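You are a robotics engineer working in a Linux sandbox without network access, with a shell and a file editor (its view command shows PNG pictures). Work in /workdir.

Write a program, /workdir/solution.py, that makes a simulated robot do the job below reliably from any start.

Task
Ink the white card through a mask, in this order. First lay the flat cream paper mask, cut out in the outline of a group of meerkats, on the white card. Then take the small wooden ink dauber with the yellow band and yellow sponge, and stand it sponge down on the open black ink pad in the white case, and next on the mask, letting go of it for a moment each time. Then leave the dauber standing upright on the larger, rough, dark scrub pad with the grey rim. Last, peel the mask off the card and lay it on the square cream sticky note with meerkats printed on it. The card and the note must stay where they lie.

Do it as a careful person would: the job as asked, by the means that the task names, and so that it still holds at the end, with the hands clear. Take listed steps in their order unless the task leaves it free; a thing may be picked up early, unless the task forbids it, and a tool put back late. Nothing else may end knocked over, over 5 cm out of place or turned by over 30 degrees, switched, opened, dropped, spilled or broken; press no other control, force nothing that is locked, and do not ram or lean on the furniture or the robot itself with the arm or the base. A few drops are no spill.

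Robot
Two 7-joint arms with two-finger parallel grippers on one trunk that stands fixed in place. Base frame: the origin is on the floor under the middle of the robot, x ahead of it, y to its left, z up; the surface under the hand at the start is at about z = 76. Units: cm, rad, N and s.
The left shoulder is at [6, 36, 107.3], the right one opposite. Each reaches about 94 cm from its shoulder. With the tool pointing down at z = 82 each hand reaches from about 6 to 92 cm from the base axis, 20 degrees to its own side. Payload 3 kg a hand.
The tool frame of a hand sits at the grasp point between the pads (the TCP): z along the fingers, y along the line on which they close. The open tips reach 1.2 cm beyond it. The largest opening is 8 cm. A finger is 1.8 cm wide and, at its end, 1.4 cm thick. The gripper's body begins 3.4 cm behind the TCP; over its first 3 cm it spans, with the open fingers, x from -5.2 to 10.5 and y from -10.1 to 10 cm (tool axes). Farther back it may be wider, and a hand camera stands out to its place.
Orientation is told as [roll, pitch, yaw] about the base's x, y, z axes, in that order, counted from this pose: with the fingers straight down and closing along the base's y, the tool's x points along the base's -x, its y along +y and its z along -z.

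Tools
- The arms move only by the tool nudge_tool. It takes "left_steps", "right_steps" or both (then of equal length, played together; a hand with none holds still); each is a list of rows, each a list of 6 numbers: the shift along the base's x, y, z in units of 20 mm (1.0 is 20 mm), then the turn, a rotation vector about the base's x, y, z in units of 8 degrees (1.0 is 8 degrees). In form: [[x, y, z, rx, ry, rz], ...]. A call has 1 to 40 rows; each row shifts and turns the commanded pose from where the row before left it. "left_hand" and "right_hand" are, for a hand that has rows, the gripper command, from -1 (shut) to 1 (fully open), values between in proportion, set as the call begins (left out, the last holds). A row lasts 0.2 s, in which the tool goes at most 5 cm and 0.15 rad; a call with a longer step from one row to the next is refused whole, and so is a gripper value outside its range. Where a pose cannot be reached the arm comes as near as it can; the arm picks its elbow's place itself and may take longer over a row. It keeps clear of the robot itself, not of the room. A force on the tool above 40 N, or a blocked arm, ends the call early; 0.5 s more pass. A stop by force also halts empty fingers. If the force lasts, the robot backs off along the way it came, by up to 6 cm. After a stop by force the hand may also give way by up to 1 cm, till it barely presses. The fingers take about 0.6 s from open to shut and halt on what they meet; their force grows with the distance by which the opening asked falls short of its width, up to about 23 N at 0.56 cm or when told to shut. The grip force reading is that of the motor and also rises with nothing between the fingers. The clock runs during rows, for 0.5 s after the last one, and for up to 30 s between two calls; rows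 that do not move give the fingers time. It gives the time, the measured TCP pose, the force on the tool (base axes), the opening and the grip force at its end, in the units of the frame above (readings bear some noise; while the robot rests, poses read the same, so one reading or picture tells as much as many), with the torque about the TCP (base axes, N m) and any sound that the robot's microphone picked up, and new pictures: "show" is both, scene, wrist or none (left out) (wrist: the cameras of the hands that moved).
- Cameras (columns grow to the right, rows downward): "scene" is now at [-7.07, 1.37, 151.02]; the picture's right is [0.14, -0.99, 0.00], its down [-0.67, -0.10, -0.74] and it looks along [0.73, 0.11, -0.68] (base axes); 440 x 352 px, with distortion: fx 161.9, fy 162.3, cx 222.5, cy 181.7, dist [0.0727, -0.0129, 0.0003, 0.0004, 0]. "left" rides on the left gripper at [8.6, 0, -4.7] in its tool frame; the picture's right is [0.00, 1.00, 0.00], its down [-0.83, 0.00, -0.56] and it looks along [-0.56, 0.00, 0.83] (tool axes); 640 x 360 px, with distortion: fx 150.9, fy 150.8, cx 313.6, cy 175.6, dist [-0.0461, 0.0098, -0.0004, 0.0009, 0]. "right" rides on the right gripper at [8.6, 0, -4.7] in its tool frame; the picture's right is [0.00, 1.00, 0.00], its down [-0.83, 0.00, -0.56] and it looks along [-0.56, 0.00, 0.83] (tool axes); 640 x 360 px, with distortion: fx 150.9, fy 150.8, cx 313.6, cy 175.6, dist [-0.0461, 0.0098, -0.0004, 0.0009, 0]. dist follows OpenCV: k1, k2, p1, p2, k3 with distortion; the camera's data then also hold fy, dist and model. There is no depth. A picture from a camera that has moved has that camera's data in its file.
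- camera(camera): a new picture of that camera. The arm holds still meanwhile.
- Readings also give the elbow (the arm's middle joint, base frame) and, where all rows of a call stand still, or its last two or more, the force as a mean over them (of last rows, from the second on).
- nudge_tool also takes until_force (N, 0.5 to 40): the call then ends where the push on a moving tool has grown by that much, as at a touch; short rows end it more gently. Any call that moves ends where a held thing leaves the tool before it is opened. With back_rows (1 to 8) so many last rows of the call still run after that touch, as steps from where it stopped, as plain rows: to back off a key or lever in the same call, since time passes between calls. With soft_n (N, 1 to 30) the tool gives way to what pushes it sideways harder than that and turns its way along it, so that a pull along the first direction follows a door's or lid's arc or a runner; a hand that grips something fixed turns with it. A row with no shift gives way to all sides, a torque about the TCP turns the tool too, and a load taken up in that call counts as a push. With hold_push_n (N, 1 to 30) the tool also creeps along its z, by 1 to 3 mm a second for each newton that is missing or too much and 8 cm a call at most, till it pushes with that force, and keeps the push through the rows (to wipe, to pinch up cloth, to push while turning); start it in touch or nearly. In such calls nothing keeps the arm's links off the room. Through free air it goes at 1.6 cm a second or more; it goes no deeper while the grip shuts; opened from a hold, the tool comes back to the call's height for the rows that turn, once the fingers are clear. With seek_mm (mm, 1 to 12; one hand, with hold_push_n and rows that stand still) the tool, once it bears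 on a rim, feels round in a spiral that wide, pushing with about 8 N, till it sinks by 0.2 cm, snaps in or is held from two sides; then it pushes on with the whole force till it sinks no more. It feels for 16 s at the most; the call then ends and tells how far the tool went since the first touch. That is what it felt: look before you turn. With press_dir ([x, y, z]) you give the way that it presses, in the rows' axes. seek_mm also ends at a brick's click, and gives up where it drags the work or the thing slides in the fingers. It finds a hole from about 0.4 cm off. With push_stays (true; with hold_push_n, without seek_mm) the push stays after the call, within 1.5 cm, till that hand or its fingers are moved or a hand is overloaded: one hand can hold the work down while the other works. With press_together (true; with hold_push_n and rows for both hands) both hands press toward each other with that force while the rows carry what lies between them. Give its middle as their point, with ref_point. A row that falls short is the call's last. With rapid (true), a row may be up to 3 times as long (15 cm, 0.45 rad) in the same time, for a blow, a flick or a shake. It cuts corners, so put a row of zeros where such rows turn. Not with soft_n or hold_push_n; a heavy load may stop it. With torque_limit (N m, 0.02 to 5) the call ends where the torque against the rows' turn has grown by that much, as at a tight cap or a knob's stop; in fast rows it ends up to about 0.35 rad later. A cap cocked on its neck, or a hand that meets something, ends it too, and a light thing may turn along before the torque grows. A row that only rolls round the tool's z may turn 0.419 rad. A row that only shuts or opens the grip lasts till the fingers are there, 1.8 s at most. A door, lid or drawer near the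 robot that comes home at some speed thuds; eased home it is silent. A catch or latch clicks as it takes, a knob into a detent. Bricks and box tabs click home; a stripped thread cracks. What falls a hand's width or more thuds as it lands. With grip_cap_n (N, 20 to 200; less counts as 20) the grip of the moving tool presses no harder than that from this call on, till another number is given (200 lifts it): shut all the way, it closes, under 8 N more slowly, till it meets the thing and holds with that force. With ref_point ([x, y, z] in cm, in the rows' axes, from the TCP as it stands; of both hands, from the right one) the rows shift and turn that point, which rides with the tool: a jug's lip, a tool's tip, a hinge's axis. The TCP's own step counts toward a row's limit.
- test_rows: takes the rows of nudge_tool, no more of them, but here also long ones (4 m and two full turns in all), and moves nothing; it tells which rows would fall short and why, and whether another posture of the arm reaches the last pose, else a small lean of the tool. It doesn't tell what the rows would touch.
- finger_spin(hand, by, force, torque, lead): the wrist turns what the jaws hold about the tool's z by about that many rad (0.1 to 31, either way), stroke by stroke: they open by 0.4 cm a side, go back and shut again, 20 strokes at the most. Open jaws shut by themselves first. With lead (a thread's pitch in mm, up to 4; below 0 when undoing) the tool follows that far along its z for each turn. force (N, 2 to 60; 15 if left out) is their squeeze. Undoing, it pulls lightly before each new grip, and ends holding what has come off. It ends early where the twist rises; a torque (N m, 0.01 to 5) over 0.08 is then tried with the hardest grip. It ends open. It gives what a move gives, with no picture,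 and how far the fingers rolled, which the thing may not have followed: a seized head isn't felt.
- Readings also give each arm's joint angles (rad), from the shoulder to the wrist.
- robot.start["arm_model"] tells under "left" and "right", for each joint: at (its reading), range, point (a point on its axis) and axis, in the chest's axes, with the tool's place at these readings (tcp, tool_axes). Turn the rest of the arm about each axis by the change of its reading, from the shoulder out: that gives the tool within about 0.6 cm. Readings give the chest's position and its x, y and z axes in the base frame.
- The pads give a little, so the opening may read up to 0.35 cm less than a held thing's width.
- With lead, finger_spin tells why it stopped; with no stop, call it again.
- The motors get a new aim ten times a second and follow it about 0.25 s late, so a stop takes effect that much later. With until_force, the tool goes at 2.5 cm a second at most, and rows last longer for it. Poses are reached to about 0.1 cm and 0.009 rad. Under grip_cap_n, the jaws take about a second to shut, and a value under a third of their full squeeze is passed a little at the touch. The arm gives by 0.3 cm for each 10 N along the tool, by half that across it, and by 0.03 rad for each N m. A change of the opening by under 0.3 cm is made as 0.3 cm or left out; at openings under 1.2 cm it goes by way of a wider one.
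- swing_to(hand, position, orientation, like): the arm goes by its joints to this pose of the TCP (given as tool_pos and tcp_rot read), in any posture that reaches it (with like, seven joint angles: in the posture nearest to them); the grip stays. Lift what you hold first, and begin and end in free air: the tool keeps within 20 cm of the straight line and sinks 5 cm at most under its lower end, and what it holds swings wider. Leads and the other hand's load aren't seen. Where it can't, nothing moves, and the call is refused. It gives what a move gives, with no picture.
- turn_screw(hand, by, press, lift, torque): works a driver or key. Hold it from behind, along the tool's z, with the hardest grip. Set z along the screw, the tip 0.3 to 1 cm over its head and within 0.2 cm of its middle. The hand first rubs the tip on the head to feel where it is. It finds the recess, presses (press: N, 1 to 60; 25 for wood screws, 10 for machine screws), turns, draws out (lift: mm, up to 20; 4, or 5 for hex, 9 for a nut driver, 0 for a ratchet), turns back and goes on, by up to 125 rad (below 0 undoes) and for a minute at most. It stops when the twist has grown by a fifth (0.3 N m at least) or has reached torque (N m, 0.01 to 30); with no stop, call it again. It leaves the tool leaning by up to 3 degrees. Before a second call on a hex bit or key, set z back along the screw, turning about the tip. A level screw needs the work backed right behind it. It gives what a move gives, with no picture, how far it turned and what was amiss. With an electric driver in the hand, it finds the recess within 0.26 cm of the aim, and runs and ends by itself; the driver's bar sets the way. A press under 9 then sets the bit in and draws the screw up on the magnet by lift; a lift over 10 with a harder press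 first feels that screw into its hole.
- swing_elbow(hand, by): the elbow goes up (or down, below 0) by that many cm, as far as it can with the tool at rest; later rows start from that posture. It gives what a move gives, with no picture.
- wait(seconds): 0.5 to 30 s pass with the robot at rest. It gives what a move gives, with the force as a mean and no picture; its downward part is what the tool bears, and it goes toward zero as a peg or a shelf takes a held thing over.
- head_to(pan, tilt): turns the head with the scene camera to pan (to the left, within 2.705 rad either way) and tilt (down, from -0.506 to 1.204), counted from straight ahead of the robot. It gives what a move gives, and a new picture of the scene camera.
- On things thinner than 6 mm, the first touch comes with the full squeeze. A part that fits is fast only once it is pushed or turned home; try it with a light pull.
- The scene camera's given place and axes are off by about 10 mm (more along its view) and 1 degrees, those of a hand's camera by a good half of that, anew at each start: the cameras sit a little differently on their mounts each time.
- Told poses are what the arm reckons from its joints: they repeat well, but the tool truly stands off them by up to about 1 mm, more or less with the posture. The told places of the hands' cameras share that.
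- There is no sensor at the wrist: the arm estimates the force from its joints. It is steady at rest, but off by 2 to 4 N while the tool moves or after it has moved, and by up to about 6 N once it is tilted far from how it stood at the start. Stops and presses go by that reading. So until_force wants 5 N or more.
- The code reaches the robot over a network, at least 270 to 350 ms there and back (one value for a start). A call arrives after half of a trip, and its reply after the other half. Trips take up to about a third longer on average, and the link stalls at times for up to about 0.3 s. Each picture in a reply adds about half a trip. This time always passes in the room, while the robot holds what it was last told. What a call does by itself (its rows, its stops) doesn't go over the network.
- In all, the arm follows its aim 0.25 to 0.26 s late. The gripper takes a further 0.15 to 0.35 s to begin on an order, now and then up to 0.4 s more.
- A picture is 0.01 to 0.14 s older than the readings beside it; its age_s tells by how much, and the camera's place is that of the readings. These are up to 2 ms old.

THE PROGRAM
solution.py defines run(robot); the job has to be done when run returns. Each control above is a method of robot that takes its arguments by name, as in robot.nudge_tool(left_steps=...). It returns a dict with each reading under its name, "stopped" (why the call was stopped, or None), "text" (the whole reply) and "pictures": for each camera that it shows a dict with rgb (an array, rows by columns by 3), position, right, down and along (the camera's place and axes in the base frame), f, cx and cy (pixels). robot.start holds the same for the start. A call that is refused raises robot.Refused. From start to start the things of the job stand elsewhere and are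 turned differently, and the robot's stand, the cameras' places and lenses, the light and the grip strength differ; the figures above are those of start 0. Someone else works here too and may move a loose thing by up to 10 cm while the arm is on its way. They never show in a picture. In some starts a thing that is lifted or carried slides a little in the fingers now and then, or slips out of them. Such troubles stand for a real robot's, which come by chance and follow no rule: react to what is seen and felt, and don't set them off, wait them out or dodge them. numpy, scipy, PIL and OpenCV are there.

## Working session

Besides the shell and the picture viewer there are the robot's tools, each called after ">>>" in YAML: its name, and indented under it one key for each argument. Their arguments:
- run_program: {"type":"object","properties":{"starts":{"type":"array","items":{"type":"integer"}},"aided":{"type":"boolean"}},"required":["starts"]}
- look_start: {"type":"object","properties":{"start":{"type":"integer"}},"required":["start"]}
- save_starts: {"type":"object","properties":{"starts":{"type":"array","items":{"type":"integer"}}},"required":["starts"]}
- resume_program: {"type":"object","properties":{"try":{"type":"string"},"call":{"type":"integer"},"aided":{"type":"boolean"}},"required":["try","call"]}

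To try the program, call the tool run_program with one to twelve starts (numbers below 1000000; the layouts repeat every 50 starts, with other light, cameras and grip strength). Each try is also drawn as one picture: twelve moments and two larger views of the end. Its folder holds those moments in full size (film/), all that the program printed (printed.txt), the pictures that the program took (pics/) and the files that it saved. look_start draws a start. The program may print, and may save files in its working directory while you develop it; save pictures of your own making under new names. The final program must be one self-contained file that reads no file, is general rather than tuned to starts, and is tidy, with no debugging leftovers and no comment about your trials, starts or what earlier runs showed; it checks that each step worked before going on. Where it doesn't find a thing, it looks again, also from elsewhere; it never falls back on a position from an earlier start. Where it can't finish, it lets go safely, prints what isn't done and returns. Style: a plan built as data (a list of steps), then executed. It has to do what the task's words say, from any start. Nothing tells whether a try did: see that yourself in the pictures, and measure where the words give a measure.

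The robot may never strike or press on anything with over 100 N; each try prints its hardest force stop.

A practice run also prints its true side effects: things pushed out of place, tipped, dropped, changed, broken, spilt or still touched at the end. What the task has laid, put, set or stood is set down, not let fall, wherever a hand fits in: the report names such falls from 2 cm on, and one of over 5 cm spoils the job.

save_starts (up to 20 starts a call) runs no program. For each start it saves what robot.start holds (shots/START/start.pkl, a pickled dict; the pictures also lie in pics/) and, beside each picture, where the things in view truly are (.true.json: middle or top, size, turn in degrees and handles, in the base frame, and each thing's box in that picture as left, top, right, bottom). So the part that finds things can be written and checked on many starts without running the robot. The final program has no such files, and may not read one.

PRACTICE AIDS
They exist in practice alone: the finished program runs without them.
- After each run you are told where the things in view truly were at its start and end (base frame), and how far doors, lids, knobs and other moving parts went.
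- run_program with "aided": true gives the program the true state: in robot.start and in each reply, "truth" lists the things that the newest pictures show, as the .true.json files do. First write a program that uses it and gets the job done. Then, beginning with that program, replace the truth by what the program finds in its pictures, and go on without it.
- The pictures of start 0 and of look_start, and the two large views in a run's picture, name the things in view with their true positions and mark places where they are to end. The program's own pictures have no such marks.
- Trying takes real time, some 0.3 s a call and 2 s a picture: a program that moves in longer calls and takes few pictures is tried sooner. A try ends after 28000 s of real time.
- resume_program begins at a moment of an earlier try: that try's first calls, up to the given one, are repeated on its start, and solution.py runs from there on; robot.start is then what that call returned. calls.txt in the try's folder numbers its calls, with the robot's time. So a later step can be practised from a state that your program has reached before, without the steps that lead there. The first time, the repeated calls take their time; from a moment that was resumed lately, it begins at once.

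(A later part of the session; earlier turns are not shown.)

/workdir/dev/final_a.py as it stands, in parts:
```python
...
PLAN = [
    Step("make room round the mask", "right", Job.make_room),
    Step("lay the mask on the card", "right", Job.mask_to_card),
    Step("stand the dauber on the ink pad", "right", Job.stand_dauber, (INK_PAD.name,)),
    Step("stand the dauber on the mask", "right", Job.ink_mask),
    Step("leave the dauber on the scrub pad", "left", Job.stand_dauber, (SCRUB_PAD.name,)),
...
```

View /workdir/runs/107_start47/film.png

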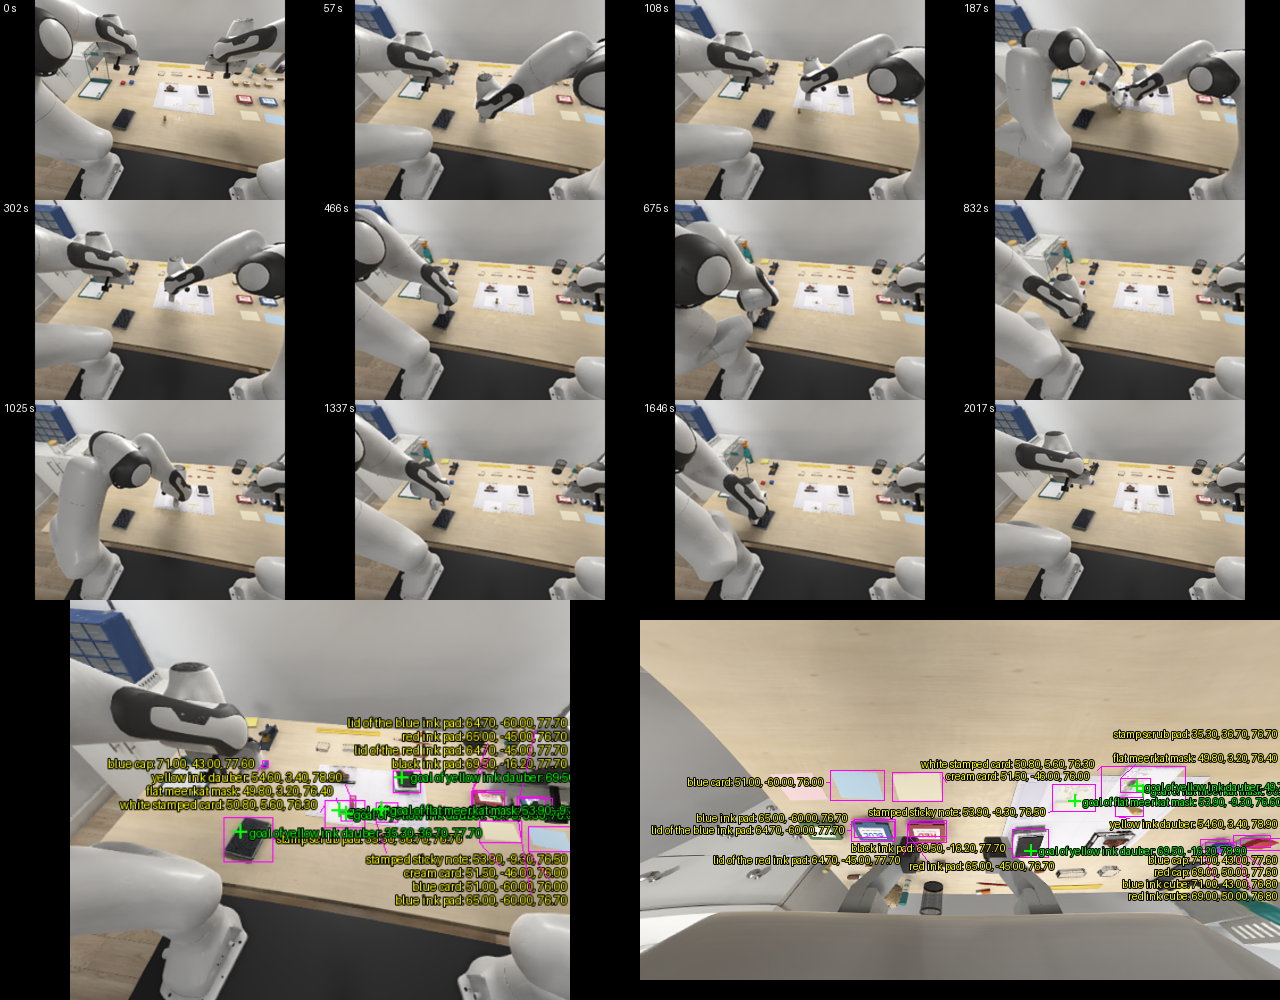

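```bash
cd /workdir/src; cat a_head.py c_hand.py
```

```text
"""Ink a card through a paper mask with a two-armed robot.

Lengths are in cm, angles in rad, all in the robot's base frame. Things are found with the hand
cameras, whose mounts are first corrected against the fingertips. The mask is handled by its
faces only: a fingertip turns up the tall meerkat's head, and that tab is pinched.
"""
import collections
import contextlib
import itertools
import math
from dataclasses import dataclass, replace

import cv2
import numpy as np
from scipy import ndimage, optimize
from scipy.spatial.transform import Rotation

TABLE = 76.0
PAPER = TABLE + 0.33            # top of the card and the note, which lie on the grid pad
FINGER_TIP = 1.18               # how far the fingertips reach beyond the tool's centre point
HAND_HALF_WIDTH = 10.0
CRUISE = TABLE + 8.2            # hand height at which even a held thing clears the others
# Distances from the shoulder's axis with the fingers down: the least, an easy one, the most.
CRAMPED, ROOMY, REACH = 29.0, 35.0, 79.0
TOUCH_PACE, CARD_PACE = 0.125, 0.02     # cm a row; a finger that lands faster kicks the card
UP = np.array([0.0, 0.0, 1.0])
FINGERS_DOWN = np.diag([-1.0, 1.0, -1.0])

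# The mask's outline about its middle; x runs from the straight base to the tall meerkat's head.
MASK_OUTLINE = np.array([
    (-1.4, -3.38), (-0.9, -3.33), (-0.39, -2.82), (0.6, -2.61), (0.78, -2.4), (0.81, -1.95),
    (0.63, -1.8), (0.24, -1.95), (-0.57, -1.83), (-0.6, -1.44), (-0.21, -1.0), (0.51, -0.87),
    (1.29, -1.14), (1.68, -0.84), (2.04, -0.84), (2.55, -1.05), (2.8, -0.45), (2.67, -0.09),
    (2.4, -0.14), (1.41, 0.09), (1.23, 0.27), (1.23, 0.84), (0.72, 0.84), (0.42, 1.02),
    (0.27, 1.32), (0.24, 1.8), (0.57, 2.28), (0.45, 2.97), (0.21, 3.03), (-0.15, 2.61),
    (-0.48, 2.55), (-0.66, 3.09), (-0.96, 3.39), (-1.4, 3.34)])
MASK_BASE, HEAD_TIP, HEAD_Y = -1.4, 2.75, -0.5
INK_SPOT = (-0.3, -0.35)        # on the mask, with the sponge's rim reaching through to the card
CARD_SPOT = (-0.7, -2.35)       # on the card, leaving the other hand room to hold its edge
CARD_EDGE = (0.0, 6.05)
NOTE_FLAT = -1.1                # the middle of the note's flat part; its far end curls up

# The dauber from its sponge up: height, radius and yellowness.
DAUBER_PROFILE = np.array([
    (0.0, 0.9, 1.0), (0.1, 0.97, 1.0), (0.62, 0.97, 1.0), (0.68, 1.02, 0.5), (1.1, 1.0, 0.5),
    (1.6, 0.6, 0.5), (2.8, 0.58, 0.5), (3.95, 0.87, 0.5), (4.0, 0.89, 1.0), (4.6, 0.86, 1.0),
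    (4.65, 0.8, 0.5), (5.0, 0.45, 0.5)])
DAUBER_MIDDLE, DAUBER_BAND, DAUBER_RADIUS = 2.5, 4.3, 0.95
WAIST_GRIP, KNOB_GRIP = 2.85, 4.0       # heights of the grasp above the sponge


@dataclass(frozen=True)
class Patch:
    """A rectangle that stands out from its surroundings in one layer of a picture."""
    name: str
    size: tuple
    z: float
    layer: str
    contrast: float
    rim: tuple = (0.5, 0.5)     # how far the whole thing reaches beyond the rectangle


CARD = Patch("white card", (10.2, 12.7), PAPER, "light", 0.045)
NOTE = Patch("sticky note", (7.6, 7.6), PAPER, "blue", -0.055)
INK_PAD = Patch("ink pad", (9.0, 6.5), TABLE + 2.6, "light", -1.0, (0.7, 1.3))
SCRUB_PAD = Patch("scrub pad", (14.0, 9.5), TABLE + 1.4, "light", -0.8)
PATCHES = {patch.name: patch for patch in (CARD, NOTE, INK_PAD, SCRUB_PAD)}
PAPERS = (CARD.name, NOTE.name)
MASK, DAUBER, SPARE_SPOT = "mask", "dauber", "spare spot"


class Setback(Exception):
    """An attempt did not work out; the step may be tried again, at a cost in patience."""
    cost = 1


class Impasse(Setback):
    """A whole search, or a whole series of grips, has come to nothing."""
    cost = 4


class Refusal(Setback):
    """The robot would not, or could not, make a move."""


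class Slip(Setback):
    """What a hand held has left its fingers, about over `point`."""

    def __init__(self, thing, point):
        super().__init__(f"the {thing} slipped out of the fingers")
        self.thing, self.point = thing, point


def turn(angle):
    return Rotation.from_euler("z", angle).as_matrix()


def wrap(angle, middle=0.0, period=2 * math.pi):
    return (angle - middle + period / 2) % period - period / 2 + middle


@dataclass
class Place:
    """Where a thing lies or stands, and how well the picture bore that out."""
    at: np.ndarray
    heading: float = 0.0
    score: float = 1.0
    fallen: bool = False
    slope: float = 0.0          # how far a dauber is off lying level, or off standing upright

    def point(self, x, y, z=0.0):
        """Base-frame points from coordinates in the thing's own frame."""
        return self.at + np.stack(np.broadcast_arrays(x, y, z), -1) @ turn(self.heading).T

    def along(self, length):
        """The point that far up a dauber from its foot or, if fallen, from under its middle."""
        rise = self.slope if self.fallen else math.pi / 2 - self.slope
        return self.point(length * math.cos(rise), 0, length * math.sin(rise))

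    def reversed(self):
        return replace(self, heading=self.heading + math.pi, slope=-self.slope)

    def own(self, point):
        return (np.asarray(point) - self.at) @ turn(self.heading)

    def distance(self, other):
        return float(np.linalg.norm(self.at[:2] - other.at[:2]))


# ---------------------------------------------------------------- moving

def facing(yaw, lean=0.0):
    """The tool with its fingers down, turned by `yaw` and leaning over to its camera's side."""
    return turn(yaw) @ FINGERS_DOWN @ Rotation.from_euler("y", -lean).as_matrix()


class Hand:
    """One arm with its gripper and its camera."""

    def __init__(self, robot, side):
        self.robot, self.side, self.reply = robot, side, robot.start
        self.outward = 1 if side == "left" else -1
        self.yaw = -self.outward * math.pi / 2      # at work the camera looks in from outside
        self.mount = self.wood = self.load = None

    @property
    def at(self):
        return np.array(self.reply[self.side + "_tool_pos"], float)

    @property
    def tool(self):
        angles = self.reply[self.side + "_tcp_rot"]
        return Rotation.from_euler("xyz", angles).as_matrix() @ FINGERS_DOWN

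    @property
    def opening(self):
        return float(self.reply[self.side + "_gripper_width"])

    def yaw_of(self, tool):
        """A tool's yaw, counted within the one full turn that the wrist allows."""
        return wrap(math.atan2(-tool[0, 1], tool[1, 1]), -self.outward * math.pi / 3)

    def look(self):
        self.play([np.zeros(3)], show="wrist")
        picture = self.reply["pictures"][self.side]
        return View(picture, self.at, self.tool, self.opening, self.mount)

    def bearing(self, point):
        """A point's distance and direction from the shoulder's axis."""
        x, y = point[0] - 6.0, point[1] - 36.0 * self.outward
        return math.hypot(x, y), math.atan2(y, x)

    def within_reach(self, point, least=0.0):
        """The nearest point that is neither too far from the shoulder nor nearer than `least`."""
        distance, direction = self.bearing(point)
        return point + (np.clip(distance, least, REACH) - distance) * turn(direction)[:, 0]

    def may_lean(self, place):
        """Whether the hand can lean along a place's heading without its wrist flipping over."""
        distance, direction = self.bearing(place.at)
        return -math.cos(place.heading - direction) < (distance - 32) / 20

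    def stance(self, point, lean=0.0):
        """The tool for work at a point; near the shoulder a lean puts the wrist beyond it."""
        if not lean:
            return facing(self.yaw)
        distance, direction = self.bearing(point)
        return facing(direction if distance < ROOMY else -self.yaw, lean)

    def command(self, control, **options):
        """Call a control that moves this arm, and heed a slip or a stop that was not asked for."""
        try:
            self.reply = control(**options)
        except self.robot.Refused as refusal:
            raise Refusal(f"a move was refused: {refusal}") from refusal
        stop = self.reply["stopped"] or ""
        if self.load and "left the tool" in stop or self.load == DAUBER and self.opening < 0.8:
            thing, self.load = self.load, None
            raise Slip(thing, np.append(self.at[:2], TABLE))
        if stop and "until_force" not in options:
            raise Setback(f"the {self.side} hand was {stop}")

    def play(self, shifts, spin=(0, 0, 0), opening=None, **options):
        """Run one row for each shift, sharing out the rotation vector `spin` among them."""
        share = np.asarray(spin) / len(shifts) / math.radians(8)
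        options[self.side + "_steps"] = [[*map(float, np.asarray(shift) / 2), *map(float, share)]
                                         for shift in shifts]
        if opening is not None:
            options[self.side + "_hand"] = opening / 4 - 1
        self.command(self.robot.nudge_tool, **options)

    def is_at(self, point, tool, within):
        askew = Rotation.from_matrix(tool @ self.tool.T).magnitude()
        return np.linalg.norm(point - self.at) < within and askew < 0.1

    def move(self, to, tool=None, opening=None, pace=4.0, within=0.3):
        """Go straight to a pose, at most `pace` cm a row; tells whether the hand got there."""
        tool = self.tool if tool is None else tool
        for share in (1.0, 0.7, 0.7):
            shift = share * (to - self.at)
            spin = share * Rotation.from_matrix(tool @ self.tool.T).as_rotvec()
            rows = math.ceil(max(np.linalg.norm(shift) / pace, np.linalg.norm(spin) / 0.13, 2))
            rows = min(rows, 40)
            self.play([shift / rows] * rows, spin, opening)
            if self.is_at(to, tool, within):
                return True
        return False

    def rise(self, height):
        if self.at[2] < height - 0.3:
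            self.move(np.append(self.at[:2], height), pace=1.5, within=1.0)

    def untwist(self):
        """Go back to the plain posture if work near the shoulder has twisted elbow or wrist."""
        joints = np.abs(self.reply[self.side + "_joint angles"])
        if joints[2] < 0.7 and joints[4] < 2.0:
            return
        self.rise(CRUISE + (3 if self.load else 7))
        shoulder = -self.outward * self.bearing(self.at)[1]
        wrist = shoulder + self.outward * self.yaw_of(self.tool)
        with contextlib.suppress(Refusal):
            self.command(self.robot.swing_to, hand=self.side, position=self.at.tolist(),
                         orientation=self.reply[self.side + "_tcp_rot"],
                         like=[shoulder, 0.0, 0.0, 2.4, 0.0, 0.8, wrist])

    def travel(self, to, tool, opening=None):
        """Go to a pose over the top of everything on the table, turning only where the arm has
        room for it; tells whether the hand got there."""
        self.rise(CRUISE)
        over = np.append(to[:2], max(to[2], CRUISE))
        start, end = self.within_reach(self.at, ROOMY), self.within_reach(over, ROOMY)
        first, last = self.yaw_of(self.tool), self.yaw_of(tool)
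        shares = np.linspace(0, 1, math.ceil(abs(last - first) / 2.0) + 1)[1:-1]
        turning = [(start + share * (end - start), facing(first + share * (last - first)))
                   for share in shares]
        for point, pose in [(start, self.tool), *turning, (end, tool), (over, tool)]:
            if not self.is_at(point, pose, 1.0):
                self.move(point, pose, opening, 2.5 if self.load else 4.0, within=1.0)
            if point is start:
                self.untwist()
        return self.is_at(over, tool, 1.0) and (
            to[2] >= CRUISE or self.move(to, tool, opening, pace=1.5))

    def arrive(self, to, tool, opening=None):
        if not self.travel(to, tool, opening):
            raise Refusal(f"the {self.side} hand does not reach {np.round(to, 1)}")

    def grip(self, *openings, force=200):
        for opening in openings:
            self.play([np.zeros(3)] * 4, opening=opening, grip_cap_n=force)

    def clasp(self, opening):
        """Shut by way of an opening; should the fingers wedge, the arm gives way and they go on."""
        self.grip(opening)
        try:
            self.grip(0.0)
        except Setback:
            self.grip(0.0)

    def release(self, *openings):
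        self.load = None
        self.grip(*openings)

    def touch(self, depth, ease=0.0, pace=TOUCH_PACE):
        """Sink by `pace` cm a row until something is felt, then ease off upward."""
        for rows in range(math.ceil(depth / pace), 0, -38):
            self.play([-pace * UP] * min(rows, 38) + [np.zeros(3)] * 2, until_force=5)
            if self.reply["stopped"]:
                break
        else:
            raise Setback(f"the {self.side} hand felt nothing under it")
        if ease:
            self.play([ease / 2 * UP] * 2)

    def feel_toward(self, point):
        """Go down to a point, or as far as the way is free."""
        self.play([(point - self.at) / 10] * 10, until_force=8)
        if self.reply["stopped"]:
            self.play([0.1 * UP] * 2)

    def press(self, force, rows, stays=False):
        """For some rows, creep down to a push of this force and keep it up."""
        self.play([np.zeros(3)] * rows, hold_push_n=force, press_dir=[0, 0, -1], push_stays=stays)

    def look_from(self, point, yaw):
        self.travel(self.within_reach(np.array(point, float), CRAMPED), facing(yaw))
        return self.look()

    def park(self):
        self.travel(np.array([42, 38 * self.outward, 100]), facing(0))
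```

```bash
cd /workdir/src; cat d_job.py
```

```text
# ---------------------------------------------------------------- the job

# Close looks at a thing: how far beyond it, to its side and above it the hand stands, and the
# camera's quarter turns inward.
FLAT_LOOKS = ((3, 0, 7.5, 1), (3, 0, 11.5, 1), (3, 3, 9, 1), (2, -3, 10, 1), (3, 0, 7.5, 1))
DAUBER_LOOKS = ((0, 0, 8.5, 1), (4, 2, 10, 1), (2, 0, 10, 0), (1, -3, 11, 1), (4, 3, 13, 0))
# Where a hand searches: x, y counted outward, z and the quarter turns.
OVERVIEW = ((62, 16, 100, 0), (38, 22, 100, 0), (34, -2, 98, 0), (31, 12, 102, 1), (35, 28, 102, 1),
            (36, 44, 100, 1), (50, 38, 100, 0), (74, 20, 96, 0), (60, -12, 98, 0))
LOW_SWEEP = tuple((x, y, 91, 1) for x in (62, 48, 74) for y in (4, 16, -10, 28))
SEARCH_SHIFTS = ((0, 0, 0), (5, -6, 0), (-3, -3, 3), (3, 0, 5))     # one for each new search
# Grips on an awkwardly fallen dauber: how far toward its upper end and to its side, the turn in
# degrees from closing across it, and the opening.
AWKWARD_GRIPS = ((1.7, 0, 0, 3.4), (0, 0, 90, 6.6), (-1.7, 0, 0, 3.4),
                 *((0, aside, skew, 6.6) for skew in (90, 70, 110) for aside in (0.6, -0.6)),
                 *((along, aside, 0, 3.4) for along in (1.7, -1.7) for aside in (0.4, -0.4)))
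# Tries at the mask: how much of its head has to be turned up, how far a fingertip bites in if it
# isn't, the fingertips' gap above the ground, and the least opening that shows a sound pinch.
MASK_GRIPS = ((0.25, 0.12, 0.17, 0.05), (0.7, 0.2, 0.17, 0.05), (0.7, 0.05, 0.1, 0.05),
              (0.9, 0.3, 0.17, 0.03), (0.9, 0.15, 0.03, 0.0))
LEAN = 0.35                     # toward the camera, as far as that still clears the low things
BACK_LEAN = -0.7                # the other way, for work that is close to the shoulder
HOLDING_LEAN = -0.83            # and as far as the table allows, to keep clear of the other hand


def mask_contrast(z):
    """The cream mask is bluer than the table's wood and less blue than paper."""
    return 0.2 if z < PAPER - 0.1 else -0.08


class Job:
    def __init__(self, robot):
        self.hand, self.helper = Hand(robot, "right"), Hand(robot, "left")
        self.paper_cameras = ["right", "left"]
        self.grasp = self.view = None
        self.seen, self.first_seen, self.misses = {}, {}, collections.Counter()

    def use(self, side):
        """Work with this hand from now on, with the other out of its way."""
        if self.hand.side != side:
            self.hand, self.helper = self.helper, self.hand
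        self.helper.park()
        if self.hand.mount is None:
            self.calibrate()

    def calibrate(self):
        """Find the camera's true mount from the fingertips, and the colour of the wood."""
        hand, mounts = self.hand, []
        for x, y, z in ((32, 12, 88), (38, 28, 88), (40, 0, 87), (38, 42, 90)):
            hand.travel(np.array([x, y * hand.outward, z]), facing(0))
            for opening in (8.0, 6.0, 4.0):
                hand.grip(opening)
                view = hand.look()
                mounts += [mount for mount in [find_mount(view)] if mount is not None]
            agreeing = [mount for mount in mounts
                        if np.linalg.norm((mount - np.median(mounts, 0))[:3]) < 0.15]
            if len(agreeing) >= 3:
                hand.mount = np.mean(agreeing, 0)
                hand.wood = float(np.median(view.layers["yellow"][:130]))
                return
        raise Setback(f"the {hand.side} camera does not show its fingertips clearly")

    # ------------------------------------------------------------ finding things

    def lies_on(self, point, patch, margin):
        """Whether a point is at least `margin` inside a patch, as that was last seen."""
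        inside = np.array(patch.size) / 2 - margin
        return patch.name in self.seen and all(abs(self.seen[patch.name].own(point)[:2]) < inside)

    def ground(self, point):
        """The height of what lies under a point."""
        return max((patch.z for patch in PATCHES.values()
                    if self.lies_on(point, patch, np.negative(patch.rim))), default=TABLE)

    def spot(self, name, view, around, radius):
        """The thing's place in this view, if it shows there well enough."""
        if name == MASK:
            places = [find_mask(view, z, mask_contrast(z), around, radius) for z in (TABLE, PAPER)]
            places, enough = [p for p in places if not self.lies_on(p.at, NOTE, 0)], 0.8
        elif name == DAUBER:
            places, enough = [find_dauber(view, self.hand.wood, self.ground, around, radius)], 0.82
        else:
            places, enough = [find_patch(view, PATCHES[name], around, radius)], 0.47
        return max((p for p in places if p.score >= enough), key=score_of, default=None)

    def inspect(self, name, guess):
        """Look closely where the thing is thought to be, following it if it is near by."""
        hand = self.hand
        looks = list(DAUBER_LOOKS if name == DAUBER else FLAT_LOOKS)
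        for _ in range(len(looks) + 2):
            beyond, aside, above, quarters = looks[0]
            stand = Place(guess.at, quarters * hand.yaw).point(beyond, aside * hand.outward, above)
            self.view = hand.look_from(stand, quarters * hand.yaw)
            place = self.spot(name, self.view, guess.at, 14)
            if place is None:
                looks.pop(0)
                if not looks:
                    break
            elif place.distance(guess) < 2.5:
                self.seen[name] = place
                return place
            guess = place or guess
        return None

    def guesses(self, name):
        """Places worth a close look: where the thing was last, then what a search turns up."""
        hand = self.hand
        if name in self.seen:
            yield self.seen[name]
        for *stand, quarters in LOW_SWEEP if name in PAPERS else OVERVIEW:
            x, y, z = np.add(stand, SEARCH_SHIFTS[self.misses[name] % len(SEARCH_SHIFTS)])
            view = hand.look_from((x, y * hand.outward, z), quarters * hand.yaw)
            place = self.spot(name, view, hand.at, 1.2 * (z - TABLE) + 5)
            if place:
                yield place

    def search(self, name):
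        return next(filter(None, (self.inspect(name, guess) for guess in self.guesses(name))), None)

    def search_paper(self, name):
        """White paper can dazzle a camera: the hand that fails at it gives way to the other."""
        worker = self.hand.side
        try:
            for side in tuple(self.paper_cameras):
                self.use(side)
                place = self.search(name)
                if place:
                    return place
                self.paper_cameras.reverse()
            return None
        finally:
            self.use(worker)

    def locate(self, name):
        place = self.search_paper(name) if name in PAPERS else self.search(name)
        if place is None:
            self.misses[name] += 1
            raise Impasse(f"the {name} is not to be seen")
        self.first_seen.setdefault(name, place)
        return place

    # ------------------------------------------------------------ the dauber

    def in_the_way(self, place):
        """Whether the hand would hit a dauber at this place when it handles the mask."""
        x, y = self.seen[MASK].own(place.at)[:2]
        return -12.5 < x < 15 and -13.5 < y < 11.5

    def spare_spot(self):
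        """A bare piece of table near the dauber, within easy reach and out of the way."""
        hand = self.hand
        spots = [Place(np.array([x, y * hand.outward, TABLE]))
                 for x in (32, 38, 44, 50) for y in range(-14, 41, 6)]
        for spot in sorted(spots, key=self.seen[DAUBER].distance):
            cramped = hand.bearing(spot.at)[0] < ROOMY + 3
            if cramped or self.in_the_way(spot) or self.ground(spot.at) > TABLE:
                continue
            view = hand.look_from(Place(spot.at, hand.yaw).point(3, 0, 11.5), hand.yaw)
            values, seen = view.sample("yellow", spot.point(*lattice(3.4, 3.4, 0.2)))
            if seen.all() and np.abs(ndimage.uniform_filter(values, 5) - hand.wood).max() < 0.09:
                return spot
        raise Setback("there is no free spot for the dauber")

    def back_lean(self, *places):
        """The lean with which the hand can work at all these places."""
        return BACK_LEAN * any(self.hand.bearing(place.at)[0] < CRAMPED for place in places)

    def hold(self, lean, height):
        """Note how the dauber is held: by the hand's lean and height when it is to be put down."""
        self.hand.load, self.grasp = DAUBER, (lean, height)

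    def set_down(self, foot, leeway=0.8, turned=0.0):
        """Press the dauber down firmly enough for ink to pass, and let go of it."""
        hand, (lean, height) = self.hand, self.grasp
        hand.arrive(foot + (height + 1.6) * UP, turn(turned) @ hand.stance(foot, lean))
        hand.touch(1.6 + leeway)
        hand.press(10, 16)
        self.leave_dauber(foot)

    def leave_dauber(self, foot):
        """Ease off and let go; a jolt as the sponge springs back is no reason to hold on."""
        hand = self.hand
        with contextlib.suppress(Setback):
            hand.play([0.125 * UP] * 2)
        hand.release(hand.opening + 0.8, min(hand.opening + 3.2, 8.0))
        self.seen[DAUBER] = Place(foot)
        hand.move(hand.at - 3.0 * hand.tool[:, 2], pace=1.0)
        hand.rise(foot[2] + 8.5)

    def straddle(self, point, tool, opening, short=1.1):
        """Lower the open fingers round a fallen dauber; tells whether they got down beside it."""
        hand = self.hand
        if not hand.travel(point + 4.4 * UP, tool, opening):
            return False
        hand.touch(point[2] + 3.6 - TABLE, ease=0.2)
        return hand.at[2] - FINGER_TIP - 0.2 < point[2] + short

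    def aim_at(self, dauber, along, aside, skew, opening):
        """The point, the tool and the opening for one of the grips on a fallen dauber."""
        hand, lean = self.hand, self.back_lean(dauber)
        rising = dauber.reversed() if dauber.slope < 0 else dauber
        point = rising.along(along) + rising.point(0, aside) - rising.at
        easy = hand.yaw_of(hand.stance(point, lean))
        tool = facing(wrap(dauber.heading + math.radians(skew), easy, math.pi), lean)
        return point, tool, opening

    def obstruction(self, point, tool, opening):
        """How much of the open fingertips would come down on a pad that rises above the point."""
        x, y = (offsets.ravel() for offsets in lattice(1.2, 0.9, 0.3))
        frame = Place(point, self.hand.yaw_of(tool))
        tips = np.vstack([frame.point(x, y + side * (opening / 2 + 0.7)) for side in (-1, 1)])
        return sum(self.ground(tip) > point[2] + 0.7 for tip in tips)

    def free_dauber(self):
        """Lay a dauber that has fallen awkwardly on the bare table, pointing a handy way."""
        hand, spot, untried = self.hand, self.spare_spot(), list(AWKWARD_GRIPS)
        for short in (1.1, 1.1, 1.1, 1.1, 3.0, 3.0):
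            dauber = self.locate(DAUBER)
            if not dauber.fallen:
                return
            grip = min(untried, key=lambda grip: self.obstruction(*self.aim_at(dauber, *grip)))
            untried.remove(grip)
            point, tool, opening = self.aim_at(dauber, *grip)
            if not self.straddle(point, tool, opening, short):
                continue
            hand.clasp(opening - 0.8)
            if hand.opening > 0.9:
                lean = self.back_lean(dauber)
                self.hold(lean, hand.at[2] - dauber.at[2])
                swing = hand.yaw_of(hand.stance(spot.at, lean)) - hand.yaw_of(tool)
                handy = hand.may_lean(Place(spot.at, dauber.heading + swing))
                self.set_down(spot.at, turned=0.0 if handy else math.pi)
                return
        raise Impasse("the fingers do not get round the dauber")

    def take_fallen_dauber(self, dauber):
        """Grip the band from a lean; the sponge's end, should that be met instead, is thicker."""
        hand = self.hand
        if abs(dauber.slope) > 0.15 or not hand.may_lean(dauber):
            return False
        for way in (dauber, dauber.reversed()):
            band = way.along(DAUBER_BAND - DAUBER_MIDDLE + 0.25)
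            if not self.straddle(band, facing(way.heading + math.pi, LEAN), 3.6):
                break
            hand.clasp(2.6)
            if 1.4 < hand.opening < 1.93:
                self.hold(LEAN - math.pi / 2, DAUBER_BAND + 0.3)
                return True
            hand.grip(3.6)
        return False

    def take_standing_dauber(self, dauber, goal):
        """Grip the waist, where it cannot slide along; a leaning hand has to take the knob."""
        hand, lean = self.hand, self.back_lean(dauber, goal)
        grasp = dauber.along(KNOB_GRIP if lean else WAIST_GRIP)
        hand.arrive(np.append(grasp[:2], dauber.at[2] + 7.0), hand.stance(dauber.at, lean), 5.0)
        hand.grip(5.0)
        hand.feel_toward(grasp)
        height = hand.at[2] - dauber.at[2]
        if height < DAUBER_BAND + 0.2:
            hand.clasp(2.6)
        if not 1.0 < hand.opening < 2.4:
            hand.grip(5.0)
            raise Setback("the fingers missed the dauber")
        self.hold(lean, height)

    def take_dauber(self, goal):
        """Grip the dauber in such a way that it can be stood at the goal."""
        for _ in range(3):
            dauber = self.locate(DAUBER)
            if not dauber.fallen:
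                self.take_standing_dauber(dauber, goal)
            elif not self.take_fallen_dauber(dauber):
                self.free_dauber()
            if self.hand.load:
                return
        raise Setback("the fingers do not get hold of the fallen dauber")

    def stand_dauber(self, target):
        """Stand the dauber on a thing, let go of it and see that it stands there."""
        goal = self.spare_spot() if target == SPARE_SPOT else self.locate(target)
        self.take_dauber(goal)
        if target != SPARE_SPOT:
            goal = self.locate(target)
        foot = self.hand.within_reach(goal.point(*INK_SPOT) if target == MASK else goal.at)
        with self.card_held_down(goal):
            self.set_down(foot, turned=goal.heading if target == MASK else 0.0)
        if not self.stands_on(target):
            raise Setback(f"the dauber does not stand on the {target}")

    def stands_on(self, target):
        """Whether the dauber is seen upright, and well within the mask or pad that it is put on."""
        dauber = self.locate(DAUBER)
        if dauber.fallen or dauber.slope > 0.2:
            return False
        if target == MASK:
            mask = fit_mask(self.view, mask_contrast(PAPER), self.seen[MASK])
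            return mask.score > 0.65 and math.dist(mask.own(dauber.at)[:2], INK_SPOT) < 1.1
        if target in PATCHES:
            self.locate(target)
            return self.lies_on(dauber.at, PATCHES[target], 1.5)
        return True

    def keep_dauber_on(self, pad):
        if not self.stands_on(pad):
            self.stand_dauber(pad)

    # ------------------------------------------------------------ the mask

    @staticmethod
    def across(heading, dip=0.0):
        """The tool with its fingers closing along a heading; `dip` lowers the finger ahead."""
        dipped = Rotation.from_rotvec(dip * turn(heading)[:, 1]).as_matrix()
        return dipped @ facing(heading + math.pi / 2)

    def hover(self, mask):
        """The mask's exact place and its head's reach, from between the open fingers."""
        hand, contrast = self.hand, mask_contrast(mask.at[2])
        hand.move(mask.point(0.75, HEAD_Y, 4.0), self.across(mask.heading), 4.8, pace=1.5)
        view = hand.look()
        exact = fit_mask(view, contrast, mask)
        if exact.score < 0.8 or exact.distance(mask) > 1.5:
            raise Setback("the mask is not where it was seen")
        self.seen[MASK] = exact
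        return exact, head_reach(view, contrast, exact)

    def raise_tab(self, mask, fold):
        """Catch the head's edge with the far fingertip, and sweep it up and back from `fold` on."""
        hand = self.hand
        start = mask.point(HEAD_TIP + 0.4 - hand.opening / 2, HEAD_Y, FINGER_TIP + 0.55)
        hand.move(start, self.across(mask.heading, 0.008), pace=1.0, within=0.15)
        hand.touch(1.5, pace=CARD_PACE if mask.at[2] > TABLE else TOUCH_PACE)
        run_up = mask.own(hand.at)[0] + hand.opening / 2 - fold
        sweep = [(-run_up / 4, 0, 0)] * 4 + [(-0.08, 0, 0.05)] * 2 + [(-0.07, 0, 0.07)] * 4
        floor = hand.at[2]
        hand.play(np.array(sweep) @ turn(mask.heading).T)
        hand.play(np.array([(0.15, 0, 0)] * 2 + [(0, 0, 0.5)] * 2) @ turn(mask.heading).T)
        return floor

    def pinch_tab(self, mask, reach, height, least):
        """Pinch the tab by its faces; lets go again if the fingers have only nipped its tip."""
        hand, tool = self.hand, self.across(mask.heading)
        tab = mask.point(reach - 0.1, HEAD_Y)
        hand.move(np.append(tab[:2], height + 1.0), tool, opening=1.4, pace=1.0)
        hand.grip(1.4)
        hand.move(np.append(tab[:2], height), tool, pace=0.3, within=0.09)
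        hand.grip(0.9)
        hand.grip(0.5, 0.0, 0.0, force=20)
        if hand.opening >= least:
            return True
        hand.grip(0.4, 1.4)
        hand.move(hand.at + UP, pace=0.5)
        return False

    def peel(self, mask):
        """Peel the mask back over its base; tells whether it is gone from where it lay."""
        hand = self.hand
        hand.load = MASK
        pull = [(-0.07, 0, 0.1)] * 6 + [(-0.2, 0, 0.27)] * 12 + [(-0.1, 0, 0.3)] * 8
        hand.play(np.array(pull) @ turn(mask.heading).T)
        if fit_mask(hand.look(), mask_contrast(mask.at[2]), mask).score >= 0.75:
            hand.load = None
        return hand.load == MASK

    def room_to_hold(self, mask):
        """Whether the hands keep clear of each other with one at the card's edge, one at a mask."""
        card = self.seen[CARD.name]
        askew = abs(wrap(mask.heading - card.heading))
        return CARD_EDGE[1] - card.own(mask.at)[1] - HAND_HALF_WIDTH * askew > 7.4

    @contextlib.contextmanager
    def card_held_down(self, work):
        """The card slides at a touch: for work on it, the other hand leans far back and presses
        its edge down with both fingers. That leaves room to work, but none for a close look."""
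        if not (self.lies_on(work.at, CARD, 0) and self.room_to_hold(work)):
            yield
            return
        hand, helper, card = self.hand, self.helper, self.seen[CARD.name]
        aside = card.point(-3, 9 * hand.outward, 8.5)
        hand.travel(aside, hand.tool)
        try:
            tool = facing(card.heading - helper.yaw, HOLDING_LEAN)
            helper.arrive(card.point(*CARD_EDGE, 2.8), tool, 6.4)
            helper.move(card.point(*CARD_EDGE, 2.0), tool, pace=0.2, within=0.15)
            helper.touch(1.3, pace=CARD_PACE)
            helper.press(10, 8, stays=True)
            yield
        finally:
            try:
                hand.rise(CRUISE - 1)
                hand.move(aside, pace=2.0, within=1.0)
            finally:
                helper.park()

    def take_mask(self):
        hand, mask = self.hand, self.locate(MASK)
        floor = mask.at[2] + FINGER_TIP + 0.05
        with self.card_held_down(mask):
            hand.travel(mask.point(0.75, HEAD_Y, 4.0), self.across(mask.heading), 4.8)
            for tab, bite, gap, least in MASK_GRIPS:
                mask, reach = self.hover(mask)
                if HEAD_TIP - reach < tab:
                    floor = self.raise_tab(mask, min(HEAD_TIP - bite, reach + 0.08))
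                    mask, reach = self.hover(mask)
                if HEAD_TIP - reach < 0.25:
                    continue
                if self.pinch_tab(mask, reach, floor + gap, least) and self.peel(mask):
                    return
        raise Impasse("the mask does not come up")

    def put_mask(self, goal):
        """Set the hanging mask's base down and swing the tab about it to just over the paper."""
        hand = self.hand
        angles, lengths = np.radians(np.linspace(53, 7.5, 13)), np.linspace(3.28, 3.48, 13)
        arc = goal.point(MASK_BASE + lengths * np.cos(angles), HEAD_Y,
                         FINGER_TIP + lengths * np.sin(angles))
        hand.arrive(arc[0] + 1.5 * UP, self.across(goal.heading))
        hand.move(arc[0], pace=0.4, within=0.25)
        hand.play(np.diff(arc, axis=0))
        hand.release(0.4, 1.0, 3.0)
        self.seen[MASK] = goal

    def make_room(self):
        """Stand the dauber aside if it is in the way at the mask."""
        self.locate(MASK)
        if self.in_the_way(self.locate(DAUBER)):
            self.stand_dauber(SPARE_SPOT)

    def mask_to_card(self):
        self.locate(CARD.name)
        self.take_mask()
        card = self.locate(CARD.name)
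        goal = Place(card.point(*CARD_SPOT), card.heading)
        with self.card_held_down(goal):
            self.put_mask(goal)
        if not self.lies_on(self.locate(MASK).at, CARD, 3.0):
            raise Setback("the mask does not lie on the card")

    def ink_mask(self):
        """Take the dauber straight from the ink pad to the mask, which has to lie on the card."""
        self.keep_dauber_on(INK_PAD.name)
        self.locate(CARD.name)
        if not self.lies_on(self.locate(MASK).at, CARD, 2.0):
            self.mask_to_card()
        self.stand_dauber(MASK)

    def mask_to_note(self):
        """The mask is the note's own colour, so it is its blot of ink that shows it there."""
        note = self.locate(NOTE.name)
        bare = shading(self.view, Place(note.point(NOTE_FLAT, 0), note.heading))
        self.locate(CARD.name)
        self.take_mask()
        note = self.locate(NOTE.name)
        goal = Place(note.point(NOTE_FLAT, 0), note.heading)
        self.put_mask(goal)
        self.locate(NOTE.name)
        if (shading(self.view, goal) - bare).max() < 0.1:
            raise Setback("the mask does not lie on the note")

    def check_papers(self):
        """See that the card and the note lie where they were first seen."""
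        for name in PAPERS:
            shift = self.locate(name).distance(self.first_seen[name])
            if shift > 2.0:
                raise Setback(f"the {name} has shifted by {shift:.1f} cm")

    def let_go(self):
        """Put back what the hand still holds, or else put it straight down; then raise the hand."""
        hand = self.hand
        if hand.load == MASK:
            self.put_mask(self.seen[MASK])
        elif hand.load == DAUBER:
            try:
                self.set_down(self.seen[DAUBER].at, leeway=3.0)
            except Refusal:
                hand.touch(hand.at[2] - TABLE)
                self.leave_dauber(np.append(hand.at[:2], TABLE))
        hand.rise(CRUISE + 3)


@dataclass(frozen=True)
class Step:
    text: str
    side: str
    action: object
    arguments: tuple = ()
    patience: int = 20


PLAN = [
    Step("make room round the mask", "right", Job.make_room),
    Step("lay the mask on the card", "right", Job.mask_to_card),
    Step("stand the dauber on the ink pad", "right", Job.stand_dauber, (INK_PAD.name,)),
    Step("stand the dauber on the mask", "right", Job.ink_mask),
    Step("leave the dauber on the scrub pad", "left", Job.stand_dauber, (SCRUB_PAD.name,)),
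    Step("lay the mask on the sticky note", "right", Job.mask_to_note),
    Step("see that the card and the note have stayed", "right", Job.check_papers, patience=2),
    Step("see that the dauber still stands", "left", Job.keep_dauber_on, (SCRUB_PAD.name,)),
]


def carry_out(job, step):
    patience = step.patience
    while patience > 0:
        try:
            job.let_go()
            job.use(step.side)
            step.action(job, *step.arguments)
            return True
        except Setback as setback:
            print(f"{step.text}: {setback}")
            patience -= setback.cost
            if isinstance(setback, Slip):
                job.seen[setback.thing] = Place(setback.point)
    with contextlib.suppress(Setback):
        job.let_go()
    return False


def run(robot):
    job = Job(robot)
    for number, step in enumerate(PLAN):
        if not carry_out(job, step):
            print("Not done:", "; ".join(left.text for left in PLAN[number:]))
            break
    for hand in (job.hand, job.helper):
        with contextlib.suppress(Setback):
            hand.park()
```

```bash
cd /workdir; head -5 runs/107_start47/calls.txt | cut -c1-250; grep -n "swing\|stop" runs/107_start47/calls.txt | head -20 | cut -c1-200; cat src/z_dev.py | head -120; cat src/mk.sh
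```

```text
1 1.7 s nudge_tool
2 4.2 s nudge_tool
3 5.8 s nudge_tool
4 6.9 s nudge_tool
5 9.0 s nudge_tool
197:197 393.4 s swing_to
211:211 422.0 s swing_to
231:231 463.8 s swing_to
237:237 474.4 s swing_to
251:251 502.7 s swing_to
261:261 520.7 s swing_to
277:277 554.8 s swing_to
291:291 581.6 s swing_to
311:311 624.6 s swing_to
317:317 635.3 s swing_to
331:331 662.5 s swing_to
351:351 706.3 s swing_to
357:357 718.4 s swing_to
371:371 746.6 s swing_to
391:391 790.0 s swing_to
397:397 800.7 s swing_to
411:411 829.0 s swing_to
431:431 876.0 s swing_to
437:437 886.7 s swing_to
451:451 913.4 s swing_to


# ---- development wrapper
import pickle, builtins, time
_log = open('log.txt', 'w'); _truth = {}; _rec = []; _n = [0]
def L(*a): _log.write(' '.join(str(x) for x in a) + '\n'); _log.flush()
def print(*a): L('!!', *a); builtins.print(*a)
def f2(v, d=2): return '[' + ','.join('%.*f' % (d, x) for x in np.ravel(v)) + ']'
_NM = {'mask': 'flat meerkat mask', 'white card': 'white stamped card', 'sticky note': 'stamped sticky note', 'dauber': 'yellow ink dauber', 'ink pad': 'black ink pad', 'scrub pad': 'stamp scrub pad'}
def TT(name):
    t = _truth.get(_NM[name])
    if not t: return ''
    if 'own_corners' in t: return 'T' + f2(t['centre'], 1) + f2(t['own_corners'], 1) + str(t['top_z'])
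    return 'T' + f2(t['centre'], 1) + ' tilt ' + str(t.get('tilt'))
class _Robot:
    def __init__(s, r): s.r = r; s.start = r.start; s.Refused = r.Refused; s.note(r.start)
    def note(s, x):
        t = x.get('truth')
        if t:
            for y in (t.get('things', t) if isinstance(t, dict) else t): _truth[y['name']] = y
    def __getattr__(s, name):
        def call(**kw):
            try: x = getattr(s.r, name)(**kw)
            except s.Refused as e: L('!! REFUSED', name, str(e)[:300]); raise
            _n[0] += 1; s.note(x)
            if name in ('nudge_tool', 'swing_to'):
                h = kw.get('hand') or ('left' if 'left_steps' in kw else 'right')
                L('  .%d t%.0f %s%s' % (_n[0], x['clock'], h[0], len(kw[h + '_steps']) if name == 'nudge_tool' else 'SWING'), f2(x[h + '_tool_pos']), f2(x[h + '_tcp_rot'], 3), 'F' + f2(x[h + '_contact_force'], 0), 'w%.2f g%.0f' % (x[h + '_gripper_width'], x[h + '_gripper_force']), 'q' + f2(x[h + '_joint angles'], 1), 'e' + f2(x[h + '_elbow'], 0), ('STOP ' + x['stopped']) if x['stopped'] else '', ('SOUND ' + str(x['sound'])) if x.get('sound') else '')
            return x
        return call
def _wrap(cls, name, say):
    f = getattr(cls, name)
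    def g(s, *a, **k):
        r = f(s, *a, **k); say(s, a, r); return r
    setattr(cls, name, g)
def _look(s, a, v):
    _rec.append(dict(n=_n[0], cam=s.side, pic=v.picture, tcp=v.tcp, tool=v.tool, w=v.opening, mount=s.mount, wood=s.wood, truth={k: _truth.get(n) for k, n in _NM.items()}))
_wrap(Hand, 'look', _look)
def _P(p): return 'none' if p is None else '%s %.1f s%.2f%s' % (f2(p.at), math.degrees(p.heading), p.score, ' FALLEN' if p.fallen else '')
_wrap(Job, 'spot', lambda s, a, r: L('#%d spot' % _n[0], a[0], _P(r), TT(a[0])[:18] if a[0] != 'dauber' else TT(a[0])))
_wrap(Job, 'hover', lambda s, a, r: L('#%d hover' % _n[0], _P(r[0]), 'reach %.2f' % r[1], TT('mask')))
_wrap(Job, 'calibrate', lambda s, a, r: L('#%d calib' % _n[0], f2(s.hand.mount), 'wood %.2f' % s.hand.wood))
_wrap(Job, 'take_mask', lambda s, a, r: L('#%d took' % _n[0], f2(s.hand.at), 'w%.2f' % s.hand.opening, TT('mask')))
_wrap(Job, 'raise_tab', lambda s, a, r: L('#%d tab' % _n[0], a[1], r))
_wrap(Job, 'pinch_tab', lambda s, a, r: L('#%d pinch' % _n[0], r, 'w%.2f' % s.hand.opening))
_wrap(Job, 'straddle', lambda s, a, r: L('#%d straddle' % _n[0], r, '%.2f' % (s.hand.at[2] - a[0][2])))
_wrap(Job, 'take_dauber', lambda s, a, r: L('#%d gripped' % _n[0], 'w%.2f' % s.hand.opening))
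_sh = []; _shading = shading
def shading(*a): _sh.append(_shading(*a)); return _sh[-1]
_carry = carry_out
def carry_out(job, step):
    L('== %d' % _n[0], step.text); r = _carry(job, step); L('   ', TT('mask'), TT('white card')[:43], TT('dauber'), 'blot %.2f' % ((_sh[-1] - _sh[-2]).max() if len(_sh) > 1 else -1)); return r
_run = run
def run(robot):
    try: _run(_Robot(robot))
    finally: pickle.dump(_rec, open('rec.pkl', 'wb'))
#!/bin/bash
cd /workdir/src; cat a_head.py b_vision.py c_hand.py d_job.py "$@" > ../solution.py; python3 -c "import ast;ast.parse(open('/workdir/solution.py').read())"
```

```bash
cd /workdir/src; cp -r /workdir/src /workdir/src_v10; ./mk.sh z_dev.py; sed -n 175,240p ../runs/107_start47/calls.txt | tr '\n' ';'
```

```text
175 345.8 s nudge_tool;176 349.4 s nudge_tool;177 350.6 s nudge_tool;178 351.6 s nudge_tool;179 353.2 s nudge_tool;180 356.6 s nudge_tool;181 359.2 s nudge_tool;182 361.2 s nudge_tool;183 362.3 s nudge_tool;184 364.5 s nudge_tool;185 365.5 s nudge_tool;186 367.7 s nudge_tool;187 368.7 s nudge_tool;188 371.5 s nudge_tool;189 372.5 s nudge_tool;190 376.7 s nudge_tool;191 377.7 s nudge_tool;192 383.4 s nudge_tool;193 386.6 s nudge_tool;194 387.6 s nudge_tool;195 389.5 s nudge_tool;196 391.3 s nudge_tool;197 393.4 s swing_to;198 396.0 s nudge_tool;199 397.0 s nudge_tool;200 398.6 s nudge_tool;201 400.2 s nudge_tool;202 403.1 s nudge_tool;203 405.1 s nudge_tool;204 407.0 s nudge_tool;205 408.7 s nudge_tool;206 412.5 s nudge_tool;207 414.3 s nudge_tool;208 415.3 s nudge_tool;209 418.1 s nudge_tool;210 420.1 s nudge_tool;211 422.0 s swing_to;212 423.2 s nudge_tool;213 424.9 s nudge_tool;214 426.4 s nudge_tool;215 430.6 s nudge_tool;216 431.6 s nudge_tool;217 434.0 s nudge_tool;218 435.4 s nudge_tool;219 436.6 s nudge_tool;220 440.8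 s nudge_tool;221 442.2 s nudge_tool;222 446.2 s nudge_tool;223 450.2 s nudge_tool;224 451.4 s nudge_tool;225 453.7 s nudge_tool;226 455.8 s nudge_tool;227 457.4 s nudge_tool;228 458.7 s nudge_tool;229 459.9 s nudge_tool;230 461.4 s nudge_tool;231 463.8 s swing_to;232 466.4 s nudge_tool;233 468.4 s nudge_tool;234 469.4 s nudge_tool;235 471.1 s nudge_tool;236 472.9 s nudge_tool;237 474.4 s swing_to;238 477.8 s nudge_tool;239 479.6 s nudge_tool;240 481.3 s nudge_tool;
```

>>> resume_program:
  try: "107_start47"
  call: 0
  aided: true

```text
refused: call: 1 to 991 in that try
```

```bash
cd /workdir/src; ls; cat ../dev/from.sh; cat ../dev/sm.sh; cat > y_short.py <<'EOF'
PLAN[:] = [replace(s, patience=min(s.patience, 2)) for s in PLAN]
EOF
./mk.sh z_dev.py y_short.py
```

```text
a_head.py
b_vision.py
c_hand.py
d_job.py
mk.sh
y_lay.py
y_pin.py
y_pin2.py
y_pin3.py
y_probe.py
y_rim.py
y_tw.py
z_dev.py
#!/bin/bash
# from.sh k : build a dev program that begins at plan step k
cd /workdir/src; printf "\nPLAN = PLAN[$1:]\n$2\n" > /tmp/from.py; ./mk.sh z_dev.py /tmp/from.py
#!/bin/bash
# sm.sh RUN : short summary of every start of a run
cd /workdir
for d in runs/$1_*; do echo "## $d $(grep -c '^  \.' $d/log.txt) calls; none-looks $(grep -c 'spot.* none' $d/log.txt); tabs $(grep -c '^#.* tab ' $d/log.txt); swings $(grep -c SWING $d/log.txt); took $(grep -o 'took.* w[0-9.]*' $d/log.txt | grep -o 'w.*' | tr '\n' ' '); $(grep -o 'blot.*' $d/log.txt | tail -1)"; grep -E '^!!' $d/log.txt | cut -c1-${2:-150}; grep -E 'STOP|SOUND' $d/log.txt | grep -v 'force on the tool.*changed' | grep -v 'left the tool'| cut -c1-240; done
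```

>>> run_program:
  starts: [47]
  aided: true

```text
start 47: the program ran to its end; ended at 580 s after 294 calls; force stops 2, the hardest at 40 N; side effects: none; picture: runs/108_start47/film.png
truly, at the start (base frame, cm): flat meerkat mask middle [41.4, 0.0, 76.0], its own corners [[40.0, 3.4, 76.0], [40.0, -3.4, 76.0], [43.9, -1.2, 76.0], [44.1, -0.1, 76.0]], 100% lying open; white stamped card middle [55.9, 5.6, 76.3], its own corners [[50.8, 11.9, 76.3], [50.8, -0.8, 76.3], [61.0, -0.8, 76.3], [61.0, 11.9, 76.3]], 100% lying open; yellow ink dauber middle [38.9, 9.3, 78.5], turned 134.0 degrees; black ink pad middle [69.3, -16.2, 77.7], turned -84.0 degrees; stamp scrub pad middle [35.3, 36.7, 76.7], turned -7.0 degrees; stamped sticky note middle [53.8, -9.3, 76.5], its own corners [[50.0, -5.5, 76.3], [50.0, -13.1, 76.3], [57.6, -13.0, 76.8], [57.5, -5.4, 76.8]], 100% lying open; ink pad lid middle [69.3, -16.2, 76.7], turned -84.0 degrees; blue cap middle [71.0, 43.0, 77.6], turned -90.0 degrees; blue ink cube middle [71.0, 43.0, 76.8], turned -90.0 degrees; red cap middle [69.0, 50.0, 77.6], turned -90.0 degrees; red ink cube middle [69.0, 50.0, 76.8], turned -90.0 degrees; grid paper pad middle [61.7, -2.1, 76.1], turned -90.0 degrees; lid of the red ink pad middle [64.7, -45.0, 77.7], turned to -0.0 degrees (shut 0.0, open 170.0); red ink pad middle [65.0, -45.0, 76.7], turned -90.0 degrees; disc magnet middle [54.0, 63.6, 77.4], turned -90.0 degrees; disc magnet middle [51.3, 63.6, 77.4], turned -90.0 degrees
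truly, at the end (base frame, cm): flat meerkat mask middle [55.1, 3.1, 76.4], its own corners [[53.6, 6.5, 76.4], [53.8, -0.3, 76.4], [57.0, 2.0, 77.0], [57.0, 3.1, 77.1]], 100% lying open; white stamped card middle [56.1, 5.5, 76.3], its own corners [[50.9, 11.8, 76.3], [51.0, -0.9, 76.3], [61.2, -0.8, 76.3], [61.1, 11.9, 76.3]], 100% lying open; yellow ink dauber middle [54.8, 3.2, 78.9], turned 135.0 degrees; black ink pad middle [69.4, -16.1, 77.7], turned -84.0 degrees; stamp scrub pad middle [35.3, 36.7, 76.7], turned -7.0 degrees; stamped sticky note middle [53.8, -9.3, 76.5], its own corners [[50.0, -5.5, 76.3], [50.1, -13.1, 76.3], [57.6, -13.1, 76.8], [57.5, -5.5, 76.8]], 100% lying open; cream card middle [51.5, -46.0, 76.0], its own corners [[47.5, -41.0, 76.0], [48.1, -51.4, 76.0], [55.5, -51.0, 76.0], [54.9, -40.6, 76.0]], 100% lying open; lid of the red ink pad middle [64.7, -45.0, 77.7], turned to -0.0 degrees (shut 0.0, open 170.0); red ink pad middle [65.0, -45.0, 76.7], turned -90.0 degrees; blue card middle [51.0, -60.0, 76.0], its own corners [[47.7, -54.5, 76.0], [46.9, -65.0, 76.0], [54.3, -65.5, 76.0], [55.1, -55.0, 76.0]], 100% lying open; blue cap middle [71.0, 43.0, 77.6], turned -90.0 degrees; red cap middle [69.0, 50.0, 77.6], turned -90.0 degrees; blue ink cube middle [71.0, 43.0, 76.8], turned -90.0 degrees; red ink cube middle [69.0, 50.0, 76.8], turned -90.0 degrees; lid of the blue ink pad middle [64.7, -60.0, 77.7], turned to -0.0 degrees (shut 0.0, open 170.0); blue ink pad middle [65.0, -60.0, 76.7], turned -90.0 degrees
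truly, parts that move: lid of the red ink pad turns from 0 (shut) to 170 (open) degrees: -0 at the start, -0 to -0 on the way, -0 at the end; lid of the blue ink pad turns from 0 (shut) to 170 (open) degrees: -0 at the start, -0 to -0 on the way, -0 at the end
leave the dauber on the scrub pad: the left hand was stopped in row 6 (left hand): the force on the tool passed its limit at 40 N (the readings are from after the stop); the commanded pose is now the measured one
leave the dauber on the scrub pad: the left hand was stopped in row 16 (left hand): the force on the tool passed its limit at 40 N (the readings are from after the stop); the commanded pose is now the measured one
Not done: leave the dauber on the scrub pad; lay the mask on the sticky note; see that the card and the note have stayed; see that the dauber still stands
```

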